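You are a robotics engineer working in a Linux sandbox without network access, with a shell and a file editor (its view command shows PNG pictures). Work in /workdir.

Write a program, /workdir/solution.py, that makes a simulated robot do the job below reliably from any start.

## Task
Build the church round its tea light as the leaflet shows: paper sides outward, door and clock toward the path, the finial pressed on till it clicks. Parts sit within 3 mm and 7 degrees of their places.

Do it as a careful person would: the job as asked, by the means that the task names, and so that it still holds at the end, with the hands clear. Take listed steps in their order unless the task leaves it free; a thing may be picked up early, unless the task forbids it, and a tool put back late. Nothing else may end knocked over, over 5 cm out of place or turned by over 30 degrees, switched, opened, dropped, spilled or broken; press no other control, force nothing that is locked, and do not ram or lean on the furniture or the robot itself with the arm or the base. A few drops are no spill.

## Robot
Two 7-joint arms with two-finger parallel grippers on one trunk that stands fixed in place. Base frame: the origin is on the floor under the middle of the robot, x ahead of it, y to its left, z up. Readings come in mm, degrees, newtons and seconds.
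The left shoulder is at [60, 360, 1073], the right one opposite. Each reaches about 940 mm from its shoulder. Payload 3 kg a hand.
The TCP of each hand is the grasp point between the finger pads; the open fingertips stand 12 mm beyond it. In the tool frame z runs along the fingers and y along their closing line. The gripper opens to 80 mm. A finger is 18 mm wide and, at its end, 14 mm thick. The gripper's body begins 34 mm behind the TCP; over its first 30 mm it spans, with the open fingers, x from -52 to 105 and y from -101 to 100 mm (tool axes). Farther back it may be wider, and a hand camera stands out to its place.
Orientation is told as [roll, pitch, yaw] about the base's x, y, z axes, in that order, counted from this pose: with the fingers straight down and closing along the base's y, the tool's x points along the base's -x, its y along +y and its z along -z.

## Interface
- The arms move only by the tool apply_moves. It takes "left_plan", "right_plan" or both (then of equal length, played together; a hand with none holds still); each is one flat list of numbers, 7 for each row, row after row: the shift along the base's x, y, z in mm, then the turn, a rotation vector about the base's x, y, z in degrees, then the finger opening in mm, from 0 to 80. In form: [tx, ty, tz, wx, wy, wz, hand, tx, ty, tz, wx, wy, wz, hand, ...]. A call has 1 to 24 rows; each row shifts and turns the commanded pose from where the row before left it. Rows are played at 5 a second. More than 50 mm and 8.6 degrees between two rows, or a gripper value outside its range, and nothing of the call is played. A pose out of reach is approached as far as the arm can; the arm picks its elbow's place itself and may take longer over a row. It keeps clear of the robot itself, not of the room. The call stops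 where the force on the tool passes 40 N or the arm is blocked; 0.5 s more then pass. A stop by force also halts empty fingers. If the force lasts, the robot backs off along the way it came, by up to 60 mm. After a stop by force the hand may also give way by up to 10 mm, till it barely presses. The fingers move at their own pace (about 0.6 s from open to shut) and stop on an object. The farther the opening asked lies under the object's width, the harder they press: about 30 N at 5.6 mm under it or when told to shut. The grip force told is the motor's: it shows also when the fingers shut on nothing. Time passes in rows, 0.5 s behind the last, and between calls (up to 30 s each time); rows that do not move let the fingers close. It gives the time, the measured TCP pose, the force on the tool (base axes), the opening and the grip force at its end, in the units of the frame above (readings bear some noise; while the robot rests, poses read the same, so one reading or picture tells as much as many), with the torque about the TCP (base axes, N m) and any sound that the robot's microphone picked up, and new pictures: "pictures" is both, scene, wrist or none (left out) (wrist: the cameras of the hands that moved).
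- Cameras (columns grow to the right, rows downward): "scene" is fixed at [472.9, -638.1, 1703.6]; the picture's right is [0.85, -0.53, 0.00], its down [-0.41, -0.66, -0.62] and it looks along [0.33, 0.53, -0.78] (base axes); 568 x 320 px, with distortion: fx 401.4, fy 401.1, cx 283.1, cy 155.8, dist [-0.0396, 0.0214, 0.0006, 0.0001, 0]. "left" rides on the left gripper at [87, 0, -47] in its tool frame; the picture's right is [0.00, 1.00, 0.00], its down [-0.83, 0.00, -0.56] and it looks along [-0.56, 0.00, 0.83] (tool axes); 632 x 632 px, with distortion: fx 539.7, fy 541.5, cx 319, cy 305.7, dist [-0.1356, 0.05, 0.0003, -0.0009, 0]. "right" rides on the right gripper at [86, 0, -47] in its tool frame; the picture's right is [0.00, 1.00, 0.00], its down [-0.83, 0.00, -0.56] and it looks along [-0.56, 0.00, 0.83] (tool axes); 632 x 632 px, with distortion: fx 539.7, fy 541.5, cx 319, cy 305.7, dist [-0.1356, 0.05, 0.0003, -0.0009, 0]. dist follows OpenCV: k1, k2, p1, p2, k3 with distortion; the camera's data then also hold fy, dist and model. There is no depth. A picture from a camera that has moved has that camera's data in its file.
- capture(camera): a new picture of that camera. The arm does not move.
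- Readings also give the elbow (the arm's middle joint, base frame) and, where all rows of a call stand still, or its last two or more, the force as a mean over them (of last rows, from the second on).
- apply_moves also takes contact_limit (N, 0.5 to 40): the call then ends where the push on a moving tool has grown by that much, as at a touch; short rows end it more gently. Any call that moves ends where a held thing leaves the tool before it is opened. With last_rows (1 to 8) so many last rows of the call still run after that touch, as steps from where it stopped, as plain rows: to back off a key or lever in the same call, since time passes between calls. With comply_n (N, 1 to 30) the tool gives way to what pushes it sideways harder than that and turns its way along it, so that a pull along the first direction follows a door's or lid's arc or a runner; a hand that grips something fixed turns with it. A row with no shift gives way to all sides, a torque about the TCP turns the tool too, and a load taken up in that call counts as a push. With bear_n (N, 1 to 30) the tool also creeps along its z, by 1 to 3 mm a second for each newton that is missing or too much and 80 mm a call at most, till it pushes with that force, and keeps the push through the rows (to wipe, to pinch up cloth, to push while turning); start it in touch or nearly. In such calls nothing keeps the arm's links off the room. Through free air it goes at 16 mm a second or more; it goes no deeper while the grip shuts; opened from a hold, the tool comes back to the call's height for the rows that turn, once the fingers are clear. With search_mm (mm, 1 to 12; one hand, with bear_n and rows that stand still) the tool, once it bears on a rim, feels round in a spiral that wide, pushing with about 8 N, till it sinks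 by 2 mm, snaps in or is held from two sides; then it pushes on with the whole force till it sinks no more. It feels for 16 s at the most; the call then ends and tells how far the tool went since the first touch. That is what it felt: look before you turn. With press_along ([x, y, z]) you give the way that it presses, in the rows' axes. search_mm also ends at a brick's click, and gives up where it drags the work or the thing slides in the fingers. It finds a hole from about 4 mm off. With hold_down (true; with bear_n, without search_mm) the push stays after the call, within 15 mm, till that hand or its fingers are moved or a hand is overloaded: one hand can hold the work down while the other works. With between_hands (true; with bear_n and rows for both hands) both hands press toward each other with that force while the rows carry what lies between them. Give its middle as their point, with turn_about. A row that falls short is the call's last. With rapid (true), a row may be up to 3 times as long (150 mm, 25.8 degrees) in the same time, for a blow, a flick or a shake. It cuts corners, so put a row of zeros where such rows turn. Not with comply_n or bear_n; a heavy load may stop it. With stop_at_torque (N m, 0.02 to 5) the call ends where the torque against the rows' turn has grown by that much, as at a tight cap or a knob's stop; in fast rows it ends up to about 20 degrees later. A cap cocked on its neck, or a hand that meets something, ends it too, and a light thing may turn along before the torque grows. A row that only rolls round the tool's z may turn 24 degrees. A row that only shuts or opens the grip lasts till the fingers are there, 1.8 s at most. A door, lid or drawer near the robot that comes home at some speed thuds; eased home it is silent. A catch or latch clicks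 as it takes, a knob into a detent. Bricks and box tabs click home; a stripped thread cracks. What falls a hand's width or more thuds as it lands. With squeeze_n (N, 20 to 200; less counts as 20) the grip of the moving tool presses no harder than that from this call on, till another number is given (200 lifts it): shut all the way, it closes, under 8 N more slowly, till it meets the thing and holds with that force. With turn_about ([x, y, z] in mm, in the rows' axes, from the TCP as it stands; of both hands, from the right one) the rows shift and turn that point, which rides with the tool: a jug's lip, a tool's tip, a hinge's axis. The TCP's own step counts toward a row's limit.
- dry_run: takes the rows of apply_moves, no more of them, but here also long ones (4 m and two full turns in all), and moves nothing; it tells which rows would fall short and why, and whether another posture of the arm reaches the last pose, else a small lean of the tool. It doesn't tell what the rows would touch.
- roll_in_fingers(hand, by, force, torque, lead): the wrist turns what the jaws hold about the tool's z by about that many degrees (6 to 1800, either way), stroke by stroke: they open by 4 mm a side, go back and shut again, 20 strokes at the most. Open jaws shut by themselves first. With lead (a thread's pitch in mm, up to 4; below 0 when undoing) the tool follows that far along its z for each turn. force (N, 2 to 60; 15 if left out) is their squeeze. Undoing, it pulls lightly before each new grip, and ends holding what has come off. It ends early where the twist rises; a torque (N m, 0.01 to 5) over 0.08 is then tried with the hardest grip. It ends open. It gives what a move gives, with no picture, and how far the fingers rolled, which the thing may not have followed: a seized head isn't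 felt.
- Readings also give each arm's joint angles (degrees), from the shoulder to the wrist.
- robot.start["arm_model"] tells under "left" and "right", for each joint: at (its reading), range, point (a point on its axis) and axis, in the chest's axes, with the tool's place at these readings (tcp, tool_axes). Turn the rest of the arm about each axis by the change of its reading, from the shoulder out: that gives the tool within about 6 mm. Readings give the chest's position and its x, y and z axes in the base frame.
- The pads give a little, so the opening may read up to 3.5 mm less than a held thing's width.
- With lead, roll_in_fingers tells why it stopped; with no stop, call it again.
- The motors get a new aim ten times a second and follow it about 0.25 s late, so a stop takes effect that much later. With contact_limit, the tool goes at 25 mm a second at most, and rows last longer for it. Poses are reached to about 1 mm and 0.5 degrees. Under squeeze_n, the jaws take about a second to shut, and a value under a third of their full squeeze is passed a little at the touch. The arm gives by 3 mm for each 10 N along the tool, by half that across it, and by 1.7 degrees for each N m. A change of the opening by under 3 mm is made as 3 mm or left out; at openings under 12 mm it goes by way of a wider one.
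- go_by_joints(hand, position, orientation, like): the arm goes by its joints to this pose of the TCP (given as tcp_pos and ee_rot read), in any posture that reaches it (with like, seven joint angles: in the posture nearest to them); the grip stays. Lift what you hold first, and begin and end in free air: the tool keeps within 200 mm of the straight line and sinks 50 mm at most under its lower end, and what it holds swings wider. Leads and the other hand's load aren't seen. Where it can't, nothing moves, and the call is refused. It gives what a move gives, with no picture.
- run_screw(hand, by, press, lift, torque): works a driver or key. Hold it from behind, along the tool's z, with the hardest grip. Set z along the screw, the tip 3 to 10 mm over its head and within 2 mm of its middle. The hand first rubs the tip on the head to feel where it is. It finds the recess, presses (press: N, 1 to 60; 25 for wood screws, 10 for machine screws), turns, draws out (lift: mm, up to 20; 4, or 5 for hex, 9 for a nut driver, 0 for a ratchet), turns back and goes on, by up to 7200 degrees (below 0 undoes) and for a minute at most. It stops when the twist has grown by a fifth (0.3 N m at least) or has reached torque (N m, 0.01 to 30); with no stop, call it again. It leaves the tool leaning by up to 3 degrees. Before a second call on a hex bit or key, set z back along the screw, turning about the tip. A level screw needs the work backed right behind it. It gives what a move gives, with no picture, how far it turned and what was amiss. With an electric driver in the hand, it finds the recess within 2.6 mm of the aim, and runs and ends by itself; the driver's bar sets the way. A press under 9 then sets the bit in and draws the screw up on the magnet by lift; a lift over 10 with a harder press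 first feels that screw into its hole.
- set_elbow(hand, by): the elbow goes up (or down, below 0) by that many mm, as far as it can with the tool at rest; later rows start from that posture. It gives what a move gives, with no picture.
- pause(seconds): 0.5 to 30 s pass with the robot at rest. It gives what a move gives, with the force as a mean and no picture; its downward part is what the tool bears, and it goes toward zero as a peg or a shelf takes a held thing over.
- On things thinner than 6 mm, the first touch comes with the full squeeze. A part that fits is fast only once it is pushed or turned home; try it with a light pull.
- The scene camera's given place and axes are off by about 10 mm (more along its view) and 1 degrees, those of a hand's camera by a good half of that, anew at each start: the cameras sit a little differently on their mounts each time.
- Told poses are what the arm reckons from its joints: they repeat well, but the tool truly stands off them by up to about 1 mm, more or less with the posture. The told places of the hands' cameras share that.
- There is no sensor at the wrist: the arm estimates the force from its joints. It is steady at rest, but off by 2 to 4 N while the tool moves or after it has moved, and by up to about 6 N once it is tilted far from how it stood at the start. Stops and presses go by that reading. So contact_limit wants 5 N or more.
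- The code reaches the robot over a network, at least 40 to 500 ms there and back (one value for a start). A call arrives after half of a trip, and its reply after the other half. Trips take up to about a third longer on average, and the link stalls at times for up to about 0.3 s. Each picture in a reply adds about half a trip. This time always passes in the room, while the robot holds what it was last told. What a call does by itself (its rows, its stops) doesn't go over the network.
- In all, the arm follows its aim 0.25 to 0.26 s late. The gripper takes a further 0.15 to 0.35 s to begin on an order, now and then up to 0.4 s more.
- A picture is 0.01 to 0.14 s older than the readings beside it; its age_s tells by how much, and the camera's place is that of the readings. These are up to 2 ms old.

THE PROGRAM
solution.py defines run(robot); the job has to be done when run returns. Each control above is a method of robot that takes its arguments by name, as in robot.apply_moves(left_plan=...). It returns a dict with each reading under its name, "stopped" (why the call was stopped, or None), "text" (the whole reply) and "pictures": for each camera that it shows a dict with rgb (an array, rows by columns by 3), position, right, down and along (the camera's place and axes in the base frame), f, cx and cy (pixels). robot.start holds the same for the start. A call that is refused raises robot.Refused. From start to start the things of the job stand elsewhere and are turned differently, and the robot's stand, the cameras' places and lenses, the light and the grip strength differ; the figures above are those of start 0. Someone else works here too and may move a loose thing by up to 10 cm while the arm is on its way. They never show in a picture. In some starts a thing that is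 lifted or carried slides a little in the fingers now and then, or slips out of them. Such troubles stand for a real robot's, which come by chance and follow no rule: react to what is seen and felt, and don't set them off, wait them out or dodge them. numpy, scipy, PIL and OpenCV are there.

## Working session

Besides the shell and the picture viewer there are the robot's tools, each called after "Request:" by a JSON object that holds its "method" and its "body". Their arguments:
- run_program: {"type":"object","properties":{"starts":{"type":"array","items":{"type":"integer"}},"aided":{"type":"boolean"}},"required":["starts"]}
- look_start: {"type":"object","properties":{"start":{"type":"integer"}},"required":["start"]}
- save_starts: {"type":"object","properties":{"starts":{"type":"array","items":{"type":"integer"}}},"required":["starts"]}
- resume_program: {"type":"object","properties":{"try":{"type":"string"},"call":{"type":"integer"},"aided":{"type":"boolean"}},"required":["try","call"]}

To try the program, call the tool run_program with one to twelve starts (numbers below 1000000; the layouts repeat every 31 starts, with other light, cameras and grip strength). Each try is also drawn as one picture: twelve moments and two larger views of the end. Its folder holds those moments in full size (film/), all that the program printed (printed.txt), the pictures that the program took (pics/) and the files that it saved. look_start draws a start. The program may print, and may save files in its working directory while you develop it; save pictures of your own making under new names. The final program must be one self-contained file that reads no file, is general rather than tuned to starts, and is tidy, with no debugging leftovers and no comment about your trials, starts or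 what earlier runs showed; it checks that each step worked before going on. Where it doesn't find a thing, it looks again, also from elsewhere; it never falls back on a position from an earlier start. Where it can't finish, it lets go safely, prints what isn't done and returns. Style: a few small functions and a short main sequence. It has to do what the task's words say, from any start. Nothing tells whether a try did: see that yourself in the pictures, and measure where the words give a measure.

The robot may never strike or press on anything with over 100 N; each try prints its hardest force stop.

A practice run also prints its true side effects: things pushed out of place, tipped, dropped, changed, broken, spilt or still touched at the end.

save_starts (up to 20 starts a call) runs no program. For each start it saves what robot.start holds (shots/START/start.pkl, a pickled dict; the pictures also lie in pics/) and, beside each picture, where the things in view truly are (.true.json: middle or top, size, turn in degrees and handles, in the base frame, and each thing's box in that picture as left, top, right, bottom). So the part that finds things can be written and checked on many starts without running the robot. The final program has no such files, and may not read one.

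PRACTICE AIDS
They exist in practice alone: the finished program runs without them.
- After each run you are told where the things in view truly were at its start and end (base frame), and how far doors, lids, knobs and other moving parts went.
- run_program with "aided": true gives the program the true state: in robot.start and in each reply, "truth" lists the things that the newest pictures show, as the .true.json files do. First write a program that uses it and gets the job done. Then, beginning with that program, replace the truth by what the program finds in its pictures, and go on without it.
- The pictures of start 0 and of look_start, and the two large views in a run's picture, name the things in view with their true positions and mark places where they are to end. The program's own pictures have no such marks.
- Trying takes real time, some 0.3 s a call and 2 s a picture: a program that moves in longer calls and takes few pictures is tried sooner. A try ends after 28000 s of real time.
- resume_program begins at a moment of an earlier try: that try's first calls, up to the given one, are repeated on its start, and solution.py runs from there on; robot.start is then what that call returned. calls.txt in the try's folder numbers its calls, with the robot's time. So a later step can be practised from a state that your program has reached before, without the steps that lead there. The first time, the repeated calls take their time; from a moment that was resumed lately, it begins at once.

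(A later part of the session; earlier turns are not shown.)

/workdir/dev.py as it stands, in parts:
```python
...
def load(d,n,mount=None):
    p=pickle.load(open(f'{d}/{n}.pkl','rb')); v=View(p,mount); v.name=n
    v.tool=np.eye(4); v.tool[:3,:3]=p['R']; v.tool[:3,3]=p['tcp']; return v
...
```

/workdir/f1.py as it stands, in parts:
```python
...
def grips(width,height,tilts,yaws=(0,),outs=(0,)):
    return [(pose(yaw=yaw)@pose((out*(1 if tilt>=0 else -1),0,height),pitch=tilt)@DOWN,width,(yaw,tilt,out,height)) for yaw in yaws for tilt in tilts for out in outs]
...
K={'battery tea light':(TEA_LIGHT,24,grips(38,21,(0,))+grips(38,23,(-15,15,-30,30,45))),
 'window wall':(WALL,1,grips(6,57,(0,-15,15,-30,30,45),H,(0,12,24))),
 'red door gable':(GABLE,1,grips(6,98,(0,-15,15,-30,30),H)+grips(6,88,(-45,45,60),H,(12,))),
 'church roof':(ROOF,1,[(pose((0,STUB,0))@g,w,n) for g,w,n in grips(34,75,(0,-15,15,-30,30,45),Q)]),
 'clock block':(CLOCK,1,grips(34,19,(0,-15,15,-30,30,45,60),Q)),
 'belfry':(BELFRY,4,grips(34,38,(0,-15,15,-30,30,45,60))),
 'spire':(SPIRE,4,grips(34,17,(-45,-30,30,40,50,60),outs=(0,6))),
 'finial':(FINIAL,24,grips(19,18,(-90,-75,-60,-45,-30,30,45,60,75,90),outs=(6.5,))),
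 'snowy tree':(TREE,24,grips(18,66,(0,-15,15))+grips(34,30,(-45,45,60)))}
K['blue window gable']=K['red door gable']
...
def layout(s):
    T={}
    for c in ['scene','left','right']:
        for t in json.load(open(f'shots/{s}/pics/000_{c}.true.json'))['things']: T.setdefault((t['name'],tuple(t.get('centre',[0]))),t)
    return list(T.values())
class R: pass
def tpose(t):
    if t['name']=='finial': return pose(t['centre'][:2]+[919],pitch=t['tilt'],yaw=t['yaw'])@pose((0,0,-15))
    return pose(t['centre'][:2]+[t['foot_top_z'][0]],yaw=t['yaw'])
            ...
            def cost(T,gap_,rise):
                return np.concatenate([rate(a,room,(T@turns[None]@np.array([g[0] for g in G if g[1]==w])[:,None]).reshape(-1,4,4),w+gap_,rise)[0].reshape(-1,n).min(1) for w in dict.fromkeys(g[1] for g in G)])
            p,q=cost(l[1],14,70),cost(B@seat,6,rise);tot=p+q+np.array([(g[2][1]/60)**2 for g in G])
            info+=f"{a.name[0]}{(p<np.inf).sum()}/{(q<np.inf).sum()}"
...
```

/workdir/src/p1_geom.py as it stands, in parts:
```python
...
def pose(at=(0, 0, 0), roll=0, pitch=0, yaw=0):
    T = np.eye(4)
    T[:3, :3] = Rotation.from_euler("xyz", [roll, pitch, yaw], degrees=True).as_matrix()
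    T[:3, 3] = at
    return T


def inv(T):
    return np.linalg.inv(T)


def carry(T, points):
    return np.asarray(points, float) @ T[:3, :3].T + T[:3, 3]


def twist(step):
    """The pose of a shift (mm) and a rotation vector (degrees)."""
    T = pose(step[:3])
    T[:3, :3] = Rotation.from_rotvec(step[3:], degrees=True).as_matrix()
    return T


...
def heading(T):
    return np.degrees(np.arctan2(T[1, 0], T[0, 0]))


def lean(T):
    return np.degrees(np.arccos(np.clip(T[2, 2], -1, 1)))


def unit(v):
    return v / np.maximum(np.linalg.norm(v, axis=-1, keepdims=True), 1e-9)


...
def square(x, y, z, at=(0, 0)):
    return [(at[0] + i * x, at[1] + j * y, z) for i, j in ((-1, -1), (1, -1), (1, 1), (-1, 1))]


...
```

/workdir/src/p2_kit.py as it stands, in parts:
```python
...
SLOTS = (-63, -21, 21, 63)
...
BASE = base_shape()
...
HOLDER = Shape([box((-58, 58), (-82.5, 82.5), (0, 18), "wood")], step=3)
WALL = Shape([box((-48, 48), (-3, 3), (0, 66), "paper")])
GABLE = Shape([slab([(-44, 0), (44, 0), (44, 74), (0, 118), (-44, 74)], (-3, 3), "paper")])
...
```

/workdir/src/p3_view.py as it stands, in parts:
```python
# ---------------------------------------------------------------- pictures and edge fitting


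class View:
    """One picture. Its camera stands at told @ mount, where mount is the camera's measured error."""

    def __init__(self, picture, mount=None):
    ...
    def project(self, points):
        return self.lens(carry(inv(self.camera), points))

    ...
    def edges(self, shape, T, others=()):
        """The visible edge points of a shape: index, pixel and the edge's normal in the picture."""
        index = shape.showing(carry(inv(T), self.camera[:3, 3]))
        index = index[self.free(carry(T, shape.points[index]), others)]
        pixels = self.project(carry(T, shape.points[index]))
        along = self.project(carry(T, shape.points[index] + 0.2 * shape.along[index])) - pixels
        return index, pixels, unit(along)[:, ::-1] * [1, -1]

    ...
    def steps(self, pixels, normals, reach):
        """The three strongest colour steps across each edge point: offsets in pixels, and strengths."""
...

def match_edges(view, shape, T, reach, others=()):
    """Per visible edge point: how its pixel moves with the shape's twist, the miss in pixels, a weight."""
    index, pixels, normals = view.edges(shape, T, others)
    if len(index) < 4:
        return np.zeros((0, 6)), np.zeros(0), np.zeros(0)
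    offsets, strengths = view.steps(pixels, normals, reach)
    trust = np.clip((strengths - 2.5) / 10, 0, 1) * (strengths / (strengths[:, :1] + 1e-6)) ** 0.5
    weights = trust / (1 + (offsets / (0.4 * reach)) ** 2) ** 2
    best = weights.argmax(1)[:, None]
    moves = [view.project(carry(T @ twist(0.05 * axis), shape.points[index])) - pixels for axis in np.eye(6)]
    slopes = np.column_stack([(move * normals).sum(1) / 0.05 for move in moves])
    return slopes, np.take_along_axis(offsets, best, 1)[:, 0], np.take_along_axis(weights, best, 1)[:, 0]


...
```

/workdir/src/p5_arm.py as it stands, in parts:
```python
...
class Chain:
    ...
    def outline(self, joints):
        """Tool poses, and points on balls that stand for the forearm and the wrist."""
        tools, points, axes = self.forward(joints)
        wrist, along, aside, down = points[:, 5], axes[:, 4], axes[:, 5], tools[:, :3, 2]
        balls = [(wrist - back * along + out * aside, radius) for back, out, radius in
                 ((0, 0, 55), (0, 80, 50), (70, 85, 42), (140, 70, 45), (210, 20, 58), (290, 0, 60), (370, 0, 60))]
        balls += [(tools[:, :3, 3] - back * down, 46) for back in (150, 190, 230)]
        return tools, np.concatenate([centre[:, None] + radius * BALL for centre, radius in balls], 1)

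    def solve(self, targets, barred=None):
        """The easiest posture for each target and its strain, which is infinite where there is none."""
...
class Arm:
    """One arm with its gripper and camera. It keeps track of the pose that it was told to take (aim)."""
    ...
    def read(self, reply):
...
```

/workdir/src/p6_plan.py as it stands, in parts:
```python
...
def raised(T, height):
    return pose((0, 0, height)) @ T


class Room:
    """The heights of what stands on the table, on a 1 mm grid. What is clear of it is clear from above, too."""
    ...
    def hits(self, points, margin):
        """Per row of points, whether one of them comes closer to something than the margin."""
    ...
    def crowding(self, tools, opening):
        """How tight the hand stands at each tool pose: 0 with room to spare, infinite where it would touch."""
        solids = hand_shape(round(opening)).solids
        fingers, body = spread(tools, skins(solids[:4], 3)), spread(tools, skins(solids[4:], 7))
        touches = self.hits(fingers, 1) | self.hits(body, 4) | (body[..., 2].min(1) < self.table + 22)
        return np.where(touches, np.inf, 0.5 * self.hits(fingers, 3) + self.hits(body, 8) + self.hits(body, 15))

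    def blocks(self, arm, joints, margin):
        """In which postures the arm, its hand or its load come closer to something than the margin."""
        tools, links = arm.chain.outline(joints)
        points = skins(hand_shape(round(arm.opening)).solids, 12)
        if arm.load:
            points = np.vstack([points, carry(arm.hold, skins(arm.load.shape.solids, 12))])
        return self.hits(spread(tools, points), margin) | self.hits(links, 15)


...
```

```bash
cd /workdir; cat > t7.py <<'E'
from f1 import *
r=R();r.start=pickle.load(open(f'shots/0/start.pkl','rb'));arms=[Arm(r,n) for n in('left','right')]
Hd=pose((655,206,910),yaw=-115);B=pose((652,-32,910),yaw=-90)
W=[Hd@pose((0,y,6)) for y in SLOTS]
room=Room(910,[(HOLDER,Hd),(BASE,B),(WALL,W[0]),(WALL,W[1]),(GABLE,W[2]),(GABLE,W[3])])
G=K['window wall'][2]
for T,o,rise in((W[0],20,70),(B@pose((48,0,20),yaw=90),12,80)):
  tools=np.array([T@g[0] for g in G])
  c=room.crowding(tools,o);q,s=arms[0].chain.solve(raised(tools,rise));l=room.hits(arms[0].chain.outline(q)[1],15)
  for g,a,b,d,e in list(zip(G,c,q,s,l))[1::3]+list(zip(G,c,q,s,l))[2::3]: print(g[2],a,b.round(),d.round(2),e)
E
python3 t7.py
```

```text
(0, 0, 12, 57) inf [  13.    2.    1.  120.   -0.   58. -100.] 0.0 True
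(0, -15, 12, 57) inf [   8.    5.   -0.  116.   16.   64. -115.] 0.03 False
(0, 15, 12, 57) inf [ 19.   1.  -0. 122. -18.  56. -86.] 0.04 True
(0, -30, 12, 57) inf [   3.    9.    1.  112.   29.   73. -123.] 0.1 False
(0, 30, 12, 57) inf [ 24.   2.  -2. 122. -35.  59. -73.] 0.16 False
(0, 45, 12, 57) inf [ 27.   4.   0. 122. -51.  66. -61.] 0.32 True
(180, 0, 12, 57) inf [ 12.   3.  -0. 119.   0.  58.  77.] 0.0 False
(180, -15, 12, 57) inf [ 20.   1.  -2. 122. -18.  56.  94.] 0.04 True
(180, 15, 12, 57) inf [  7.   5.   1. 116.  16.  64.  65.] 0.03 False
(180, -30, 12, 57) inf [ 25.   2.  -3. 122. -35.  59. 107.] 1.02 False
(180, 30, 12, 57) inf [  1.   9.   3. 112.  29.  73.  57.] 0.1 False
(180, 45, 12, 57) inf [ -4.  14.   3. 108.  39.  83.  51.] 0.19 False
(0, 0, 24, 57) inf [ 15.   2.   1. 121.  -0.  58. -99.] 0.0 True
(0, -15, 24, 57) inf [   7.    6.   -0.  115.   16.   65. -116.] 0.03 False
(0, 15, 24, 57) inf [ 20.   1.  -0. 122. -18.  57. -85.] 0.04 True
(0, -30, 24, 57) inf [   1.   10.    1.  111.   28.   74. -124.] 0.1 False
(0, 30, 24, 57) inf [ 26.   2.  -2. 122. -35.  60. -72.] 0.15 True
(0, 45, 24, 57) 2.5 [ 31.   5.  -3. 122. -50.  67. -61.] 0.31 True
(180, 0, 24, 57) inf [ 11.   3.  -0. 119.   0.  58.  76.] 0.0 False
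(180, -15, 24, 57) inf [ 21.   1.  -2. 122. -18.  57.  95.] 0.04 True
(180, 15, 24, 57) inf [  6.   6.   1. 115.  16.  65.  64.] 0.03 False
(180, -30, 24, 57) inf [ 27.   2.  -3. 122. -35.  60. 108.] 1.15 True
(180, 30, 24, 57) inf [ -0.  10.   3. 111.  28.  74.  56.] 0.1 False
(180, 45, 24, 57) 2.5 [ -5.  15.   3. 106.  39.  84.  50.] 0.19 False
(0, 0, 12, 57) 0.0 [35. 40.  1. 61. -1. 79. 36.] 0.0 False
(0, -15, 12, 57) 0.0 [ 39.  26.  -0.  86. -11.  56.  44.] 0.02 False
(0, 15, 12, 57) 0.0 [  38.   29.  -14.   94. -115.  -20. -201.] inf False
(0, -30, 12, 57) 0.0 [ 42.  22.  -2.  97. -28.  41.  58.] 0.1 False
(0, 30, 12, 57) 0.0 [  20.   30.    7.   95. -115.  -20. -199.] inf True
(0, 45, 12, 57) 2.0 [   9.   85.   65.   33.  -48.  127. -204.] inf True
(180, 0, 12, 57) 0.0 [  38.   35.   -0.   69.    0.   76. -143.] 0.0 False
(180, -15, 12, 57) 0.0 [  33.   55.    2.   33.    7.  101. -145.] inf False
(180, 15, 12, 57) 0.0 [  41.   26.   -2.   86.  -10.   56. -136.] 0.01 False
(180, -30, 12, 57) 0.0 [  27.   56.   11.   33.    9.  106. -143.] inf False
(180, 30, 12, 57) 0.0 [  43.   22.   -4.   97.  -27.   40. -122.] 0.1 False
(180, 45, 12, 57) 2.0 [ 46.  20.  -7. 103. -53.  31. -99.] 0.37 False
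(0, 0, 24, 57) 0.0 [35. 43.  1. 55. -1. 82. 36.] 0.0 False
(0, -15, 24, 57) 0.0 [ 40.  24.  -0.  89. -11.  56.  45.] 0.02 False
(0, 15, 24, 57) 0.0 [  38.   30.  -15.   92. -115.  -20. -201.] inf False
(0, -30, 24, 57) 0.0 [ 43.  20.  -2. 100. -29.  40.  59.] 0.1 False
(0, 30, 24, 57) 0.0 [  23.   30.    3.   93. -115.  -20. -197.] inf True
(0, 45, 24, 57) 2.0 [   4.   64.   65.   51.  -21.  105. -204.] inf False
(180, 0, 24, 57) 0.0 [  38.   32.   -1.   73.    0.   74. -142.] 0.0 False
(180, -15, 24, 57) 0.0 [  32.   55.    3.   33.    6.  100. -145.] inf False
(180, 15, 24, 57) 0.0 [  41.   24.   -2.   89.  -11.   56. -135.] 0.02 False
(180, -30, 24, 57) 0.0 [  27.   56.   12.   33.    8.  104. -143.] inf False
(180, 30, 24, 57) 0.0 [  44.   20.   -4.  100.  -28.   40. -121.] 0.1 False
(180, 45, 24, 57) 2.0 [ 47.  18.  -7. 105. -54.  32. -98.] 0.39 False
```

```bash
cd /workdir; cat >> t7.py <<'E'
print(room.maps[0].max(),room.maps[15].max())
tools=np.array([W[0]@G[1][0]]);q,s=arms[0].chain.solve(raised(tools,70));o=arms[0].chain.outline(q);print(o[0],o[1].reshape(10,-1,3).mean(1))
cv2.imwrite('my/a.png',((room.maps[0]-900).clip(0,255)).astype(np.uint8))
E
python3 t7.py | tail -16
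```

```text
(180, 30, 24, 57) 0.0 [  44.   20.   -4.  100.  -28.   40. -121.] 0.1 False
(180, 45, 24, 57) 2.0 [ 47.  18.  -7. 105. -54.  32. -98.] 0.39 False
1034.4042 1044.9042
[[[   0.42    0.91    0.    592.84]
  [   0.91   -0.42    0.    221.69]
  [   0.     -0.     -1.   1042.96]
  [   0.      0.      0.      1.  ]]] [[ 507.65  243.73 1250.01]
 [ 527.92  321.12 1250.12]
 [ 586.39  311.03 1212.65]
 [ 639.8   281.6  1175.14]
 [ 684.33  218.31 1137.59]
 [ 744.64  181.9  1094.72]
 [ 810.01  164.85 1051.88]
 [ 592.83  221.49 1192.96]
 [ 592.83  221.43 1232.96]
 [ 592.83  221.38 1272.96]]
```

```bash
cd /workdir; python3 -c "
import pickle
s=pickle.load(open('shots/0/start.pkl','rb'))
print(s['arm_model']['left'])"; python3 - <<'E'
s=open('/workdir/src/p5_arm.py').read()
s=s.replace("""        wrist, along, aside, down = points[:, 5], axes[:, 4], axes[:, 5], tools[:, :3, 2]
""","""        wrist, down = points[:, 5], tools[:, :3, 2]
        along = axes[:, 4] * np.sign(self.axes[4] @ (self.points[5] - self.points[3]))
        aside = unit(np.cross(points[:, 6] - wrist, down))
""")
open('/workdir/src/p5_arm.py','w').write(s)
E
python3 f1.py 0 8 9 19
```

```text
{'at': [18.3, 12.26, 5.49, 88.96, -1.18, 78.82, 23.94], 'range': [[-164.0, 164.0], [-99.0, 99.0], [-164.0, 164.0], [6.0, 174.0], [-164.0, 164.0], [-33.0, 179.0], [-209.0, 119.0]], 'point': [[60.0, 360.0, 0.0], [60.0, 360.0, 0.0], [123.7, 338.9, 308.8], [197.4, 306.2, 291.3], [557.2, 148.8, 297.9], [557.2, 148.8, 297.9], [637.7, 113.1, 190.9]], 'axis': [[0.0, 0.0, -1.0], [0.314, 0.9494, 0.0], [-0.2017, 0.0667, -0.9772], [0.4012, 0.9157, -0.0203], [-0.897, 0.3973, 0.1937], [0.405, 0.9143, 0.0], [-0.0002, 0.0002, 1.0]], 'slides': [False, False, False, False, False, False, False], 'tcp': [637.7, 113.1, 90.9], 'tool_axes':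 [[-1.0, -0.0008, -0.0002], [-0.0008, 1.0, -0.0002], [0.0002, -0.0002, -1.0]]}
0 [652 -32] r0.5@0 l5.7@45 [windo l0/25r0/25] l0.6@0 l0.0@0 r0.0@0 r0.0@0 r0.0@0 [spire l0/12r0/12] r3.0@90 [snowy l3/1r0/4l3/1r0/4] l2.1@-15 6s
8 [723 -32] r0.5@0 [windo l0/15r0/22l0/15r0/22] [windo l0/19r0/18] [blue  l3/5r0/7] l0.2@-15 r0.0@0 r0.0@0 r0.0@0 [spire l0/12r0/12] r3.1@90 [snowy l3/1r0/4l2/1r0/4] l2.1@-15 5s
9 [711 -87] r0.5@0 l5.6@45 [windo l0/18r0/19] l1.1@45 l0.0@0 r0.0@0 r1.4@30 r0.0@0 [spire l0/12r0/12] r2.7@-75 [snowy l2/0r0/4l3/0r0/4] l2.1@-15 5s
19 [ 338 -483] [batte l0/0r1/2] l5.4@45 [windo l0/7r0/17] r0.7@15 r1.0@45 r0.3@30 r0.2@15 r0.1@-15 [spire l0/8r0/12] - [snowy l0/0r3/0l0/0r3/0] r3.4@15 3s
```

```bash
cd /workdir; python3 - <<'E'
s=open('src/p6_plan.py').read()
old=s[s.index("        touches = self.hits(fingers, 1)"):s.index("    def blocks")]
s=s.replace(old,'''        tight = self.hits(fingers, 3) + 1.0 * self.hits(body, 7) + self.hits(body, 15)
        tight += body[..., 2].min(1) < self.table + 24
        return np.where(self.hits(fingers, 1) | self.hits(body, 4), np.inf, 0.7 * tight)

''')
open('src/p6_plan.py','w').write(s)
s=open('f1.py').read()
s=s.replace("grips(6,57,(0,-15,15,-30,30,45),H,(0,12,24))","grips(6,57,(0,-15,15),H)+grips(6,61,(-30,30),H,(27.5,))+grips(6,60,(40,-40),H,(24,))+grips(6,60,(50,),H,(21,))")
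s=s.replace("grips(6,88,(-45,45,60),H,(12,))","grips(6,92,(-45,-38,38,45,52,60),H,(10,))")
s=s.replace("grips(34,17,(-45,-30,30,40,50,60),outs=(0,6))","grips(34,17,(-30,30,35,40,45),outs=(9,))")
s=s.replace("cost(l[1],14,70)","cost(l[1],10 if G[0][1]<10 else 14,70)")
s=s.replace("grips(18,66,(0,-15,15))+grips(34,30,(-45,45,60))","grips(18,66,(0,-10,10,-20,20))+grips(26,48,(-40,-30,30,40,50),outs=(4,))")
open('f1.py','w').write(s)
E
(python3 f1.py $(seq 0 15) > /tmp/a.txt &  python3 f1.py $(seq 16 30) > /tmp/b.txt; wait); cat /tmp/a.txt /tmp/b.txt
```

```text
0 [652 -32] r0.7@0 l1.2@30 r2.5@-30 l0.1@0 l0.0@0 r0.0@0 r0.0@0 r0.0@0 r2.5@30 r3.0@90 l1.5@40 l0.9@-20 6s
1 [652 -32] r0.7@0 l1.9@30 r2.6@-30 l0.1@0 l0.0@0 r0.0@0 r0.1@15 r0.1@-15 r2.4@30 r2.9@-75 l1.4@40 l1.6@-20 5s
2 [652 -32] r0.7@0 l1.2@30 l1.9@30 l0.4@0 l0.0@0 r0.0@0 l0.0@0 r0.0@0 r2.4@30 r3.0@90 l1.4@40 l0.9@-20 6s
3 [652 -32] r0.7@0 l1.3@30 l2.6@30 l0.6@0 l0.0@0 r0.0@0 r0.0@0 r0.0@0 r2.6@30 r2.8@75 l1.5@40 l0.9@-20 5s
4 [652 -32] r0.7@0 l1.9@30 r2.6@-30 l0.1@0 l0.0@0 r0.0@0 r0.0@0 r0.0@0 r2.4@30 r2.8@-75 l1.3@40 l0.9@-20 5s
5 [652 -32] r0.7@0 l1.3@30 l2.6@30 l0.8@38 l0.0@0 r0.0@0 r0.0@0 r0.0@0 r2.9@30 r2.9@-75 l1.4@40 l0.9@-20 6s
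6 [652 -32] r3.0@-15 l1.2@30 r2.6@-30 l0.1@0 l0.0@0 r0.0@0 r0.0@0 r0.0@0 r2.4@30 r2.9@-75 l1.5@-20 l1.4@-10 5s
7 [652 -32] r0.7@0 l2.0@30 l2.5@30 l0.7@30 l0.0@0 r0.0@0 r0.0@0 r0.1@-15 r2.4@30 r2.9@75 l1.5@40 l0.9@-20 6s
8 [723 -32] r0.7@0 l1.9@-30 [windo l5/9r0/9] [blue  l6/8r0/10] l0.2@-15 r0.0@0 r0.0@0 r0.0@0 r2.4@30 r3.1@90 r1.7@-20 l0.9@-20 6s
9 [711 -87] r0.7@0 l1.1@30 r2.5@-30 l1.2@45 l0.0@0 r0.0@0 r1.1@30 r0.0@0 r2.4@30 r2.9@-75 l2.8@50 l0.8@-20 5s
10 [652 -32] r0.7@0 l1.4@30 l2.7@30 l2.3@0 l0.0@0 r0.0@0 r0.1@-15 r0.0@0 r2.5@30 r2.9@-75 l1.3@40 l0.9@-20 6s
11 [652 -32] r2.2@15 l1.2@30 r1.8@-30 l0.1@0 l0.0@0 r0.0@0 r0.0@0 r0.0@0 r2.4@30 r3.3@90 l1.4@40 l1.6@-20 5s
12 [652 -32] r0.7@0 l1.3@30 l2.6@30 l0.8@30 l0.0@0 r0.0@0 r0.0@0 r0.0@0 l2.6@30 r2.8@-75 l1.4@40 l0.9@-20 6s
13 [652 -32] r0.7@0 l1.2@30 r2.6@-30 l0.1@0 l0.0@0 r0.0@0 r0.1@15 r0.0@0 r2.4@30 r2.8@-75 l1.3@40 l0.9@-20 6s
14 [652 -32] r0.7@0 l1.3@30 l2.6@30 l0.6@0 l0.0@0 r0.0@0 r0.0@0 r0.1@15 r2.5@30 r2.9@75 l1.5@-20 l1.6@-20 5s
15 [723 -32] r0.7@0 l1.1@30 r1.8@-30 [blue  l0/8r1/10] l0.2@0 r0.1@-15 r0.0@0 r0.0@0 r2.4@30 r2.9@75 l2.0@40 - 4s
16 [687 -67] r0.7@0 l1.2@30 l2.5@30 l1.4@-30 l0.0@0 r0.0@0 r0.1@15 r0.0@0 r2.4@30 r2.9@75 l2.6@40 l1.5@40 5s
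17 [687 -67] r0.7@0 l1.9@30 l2.5@30 [blue  l14/8r2/14] l0.0@0 r0.0@0 r0.1@15 r0.0@0 r2.5@30 r2.9@-75 l2.5@40 l1.8@50 5s
18 [652 -32] r0.7@0 l2.0@-30 l1.8@30 l0.7@30 l0.0@0 r0.0@0 r0.0@0 r0.0@0 r2.5@30 r2.9@75 l1.3@40 l1.4@-10 6s
19 [ 338 -483] [batte l0/0r1/2] l2.4@-40 r2.4@30 r0.7@15 r0.9@38 r0.3@30 r0.2@15 r0.1@-15 r2.0@45 - r3.0@50 r1.4@40 4s
20 [652 -32] r0.7@0 l1.2@30 r2.6@-30 l0.1@0 l0.0@0 r0.0@0 r0.0@0 r0.0@0 r2.4@30 r2.9@-75 l1.5@40 l1.4@-10 6s
21 [ 723 -103] r0.7@0 l1.2@30 l2.5@30 [blue  l12/4r4/12] l0.1@-15 r0.0@0 r0.1@-15 r0.0@0 r2.4@30 r3.0@-90 [snowy l6/0r0/10l8/0r0/10] l0.8@-20 5s
22 [652 -32] r0.7@0 l1.3@30 l2.6@30 l0.6@0 l0.0@0 r0.0@0 r0.0@0 r0.0@0 r2.5@30 r2.8@75 l1.4@40 l1.4@-10 6s
23 [652 -32] r0.7@0 l1.2@30 r2.6@-30 l0.1@0 l0.0@0 r0.0@0 r0.0@0 r0.0@0 r2.5@30 r2.9@-75 l1.5@40 l1.4@-10 5s
24 [652 -32] r0.7@0 l1.2@30 r2.5@-30 l0.1@0 l0.0@0 r0.0@0 r0.0@0 r0.0@0 r2.4@30 r2.8@-75 l1.4@40 l0.9@-20 5s
25 [652 -32] r0.7@0 l1.9@30 r2.6@-30 l0.1@0 l0.0@0 r0.0@0 r0.0@0 r0.0@0 r2.4@30 r2.9@-75 l1.4@40 l1.4@-10 6s
26 [652 -32] r0.7@0 l2.6@30 r1.9@-30 l0.1@0 l0.0@0 r0.0@0 r0.0@0 r0.0@0 r2.5@30 r2.9@-75 r0.9@-20 l1.4@-10 6s
27 [652 -32] r2.2@15 l1.2@30 l2.6@30 l0.1@0 l0.0@0 r0.0@0 r0.0@0 r0.0@0 r2.4@30 r2.9@-75 l1.5@-20 l0.9@-20 6s
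28 [652 -32] r0.7@0 l1.8@40 l2.6@30 l0.7@38 l0.0@0 r0.0@0 r0.0@0 r0.0@0 r2.5@30 r2.9@-75 l1.5@-20 l1.4@-10 5s
29 [652 -32] r0.7@0 l1.2@30 r2.6@-30 l0.1@0 l0.0@0 r0.0@0 r1.9@30 r0.0@0 r2.5@30 r2.9@75 l1.4@40 l1.4@-10 6s
30 [652 -32] r0.7@0 l1.2@30 l2.6@30 l0.3@0 l0.0@0 r0.0@0 r0.0@0 r0.0@0 r2.5@30 r2.9@-75 l1.5@40 l0.9@-20 6s
```

```bash
cd /workdir; cat > t7.py <<'E'
from f1 import *
for s in range(31):
    r=R();r.start=pickle.load(open(f'shots/{s}/start.pkl','rb'));arms=[Arm(r,n) for n in('left','right')]
    L=layout(s);g=tpose([t for t in L if t['name']=='red door gable'][0]);b=g@pose((0,42,0))
    sh=arms[0].chain.points[0];d=np.linalg.norm((b[:3,3]-sh)[:2])
    if d>740: print(s,sh,b[:3,3].round(),round(heading(b)),round(d),[t['centre'] for t in L if t['name']=='blue window gable'])
E
python3 t7.py
```

```text
8 [  60.   360.1 1072.9] [871. 216. 916.] -79 824 [[871.0, 216.0, 975.0]]
10 [  59.86  360.02 1073.  ] [791. 225. 916.] -64 743 [[790.0, 225.0, 975.0]]
15 [  60.   360.  1073.2] [837. 140. 916.] -110 808 [[837.0, 139.0, 975.0]]
17 [  59.9  360.  1072.8] [781. 144. 916.] -92 753 [[781.0, 144.0, 975.0]]
19 [  59.9  360.  1072.9] [ 526. -390.  916.] -146 883 [[527.0, -390.0, 975.0]]
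21 [  59.9  360.  1072.9] [786. 107. 916.] -90 769 [[786.0, 107.0, 975.0]]
26 [  59.86  360.12 1073.1 ] [776. 157. 916.] -101 745 [[776.0, 157.0, 975.0]]
```

```bash
cd /workdir; python3 - <<'E'
s=open('src/p3_view.py').read()
i=s.index('def match_edges')
s=s[:i]+'''def pixel_slopes(view, points, frame):
    """How the pixels of points move per unit of each axis of a twist about the frame."""
    pixels, local = view.project(points), carry(inv(frame), points)
    return np.array([view.project(carry(frame @ nudge, local)) - pixels for nudge in NUDGES]) / 0.1


def match_edges(view, shape, T, frame, reach, others):
    """Per visible edge point: how a twist moves it across its edge, its miss in pixels, and a weight."""
    index, pixels, normals = view.edges(shape, T, others)
    if len(index) < 4:
        return np.zeros((0, 6)), np.zeros(0), np.zeros(0)
    offsets, strengths = view.steps(pixels, normals, reach)
    trust = np.clip((strengths - 2.5) / 10, 0, 1) * (strengths / (strengths[:, :1] + 1e-6)) ** 0.5
    weights = trust / (1 + (offsets / (0.4 * reach)) ** 2) ** 2
    best = weights.argmax(1)[:, None]
    slopes = (pixel_slopes(view, carry(T, shape.points[index]), frame) * normals).sum(2).T
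    return slopes, np.take_along_axis(offsets, best, 1)[:, 0], np.take_along_axis(weights, best, 1)[:, 0]


def fit(views, shape, T, pivot, slack, others=(), reaches=(6, 4, 3, 2, 2)):
    """Slide a shape's edges onto the pictures. Slack is how far it may stray, per axis of the pivot, a frame
    that rides on the shape. Gives the pose and the share of the visible edge that was found there."""
    stiffness, strayed = 1 / np.square(np.array(slack, float)), np.zeros(6)
    for reach in reaches:
        matches = [match_edges(view, shape, T, T @ pivot, reach, others) for view in views]
        slopes, misses, weights = (np.concatenate(part) for part in zip(*matches))
        if len(misses) < 8:
            return T, 0.0
        robust = weights
        for _ in range(4):
            weighted = slopes.T * robust
            step = np.linalg.solve(weighted @ slopes + np.diag(stiffness), weighted @ misses - stiffness * strayed)
            robust = weights / (1 + ((misses - slopes @ step) / (0.3 * reach)) ** 2)
        T, strayed = T @ pivot @ twist(step) @ inv(pivot), strayed + step
    return T, float(np.mean((weights > 0.03) & (abs(misses - slopes @ step) < 1.2)))


def grid(spans, step):
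    """All twists within the half widths given per axis; step is one number or one per axis."""
    axes = [np.linspace(-half, half, 2 * int(np.ceil(half / size)) + 1)
            for half, size in zip(spans, np.broadcast_to(step, 6))]
    return np.stack(np.meshgrid(*axes), -1).reshape(-1, 6)


def search(views, shape, guesses, pivot, twists, blur=2.0, others=(), keep=3):
    """The poses, among the guesses moved by the small twists, whose edges lie best along the pictures' edges."""
    found = []
    for T in guesses:
        total, count = np.zeros(len(twists)), 0
        for view in views:
            index, pixels, normals = view.edges(shape, T, others)
            some = np.unique(np.linspace(0, len(index) - 1, min(len(index), 160)).astype(int))
            slopes, (x, y) = pixel_slopes(view, carry(T, shape.points[index[some]]), T @ pivot), normals[some].T
            where = np.rint(pixels[some] + np.tensordot(twists, slopes, 1)).astype(int).clip(0, view.size - 1)
            grain = view.grain(blur)[where[..., 1], where[..., 0]]
            total += grain[..., 0] @ (x * x - y * y) + grain[..., 1] @ (2 * x * y)
            count += len(some)
        for _ in range(keep):
            best = total.argmax()
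            found.append((total[best] / (count + 10), T @ pivot @ twist(twists[best]) @ inv(pivot)))
            total[np.linalg.norm(twists - twists[best], axis=1) < 3] = -1e3
    return [T for _, T in sorted(found, key=lambda pair: -pair[0])[:keep]]


def level_pivot(shape, T):
    """A frame in the middle of a shape that is level when the shape stands at T."""
    pivot = pose(shape.middle)
    if lean(T) > 20:
        pivot[:3, :3] = T[:3, :3].T
    return pivot
'''
s=s.replace("edge fitting\n\n\n","edge fitting\n\nNUDGES = [twist(0.1 * axis) for axis in np.eye(6)]\n\n\n")
open('src/p3_view.py','w').write(s)
E
cat > /tmp/starts.txt <<'E'
E
sed -n 1,12p src/p3_view.py; cat runs/008_start0/calls.txt | head -12 | cut -c1-220
```

```text
# ---------------------------------------------------------------- pictures and edge fitting

NUDGES = [twist(0.1 * axis) for axis in np.eye(6)]


class View:
    """One picture. Its camera stands at told @ mount, where mount is the camera's measured error."""

    def __init__(self, picture, mount=None):
        self.told = pose(picture["position"])
        axes = np.column_stack([picture[k] for k in ("right", "down", "along")])
        self.told[:3, :3] = Rotation.from_matrix(axes).as_matrix()
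1 1.8 s apply_moves
2 2.8 s apply_moves
3 5.4 s go_by_joints
4 7.4 s go_by_joints
5 8.4 s apply_moves
6 10.3 s go_by_joints
7 11.3 s apply_moves
8 13.9 s go_by_joints
9 14.9 s apply_moves
10 17.6 s go_by_joints
11 18.6 s apply_moves
12 22.3 s go_by_joints
```

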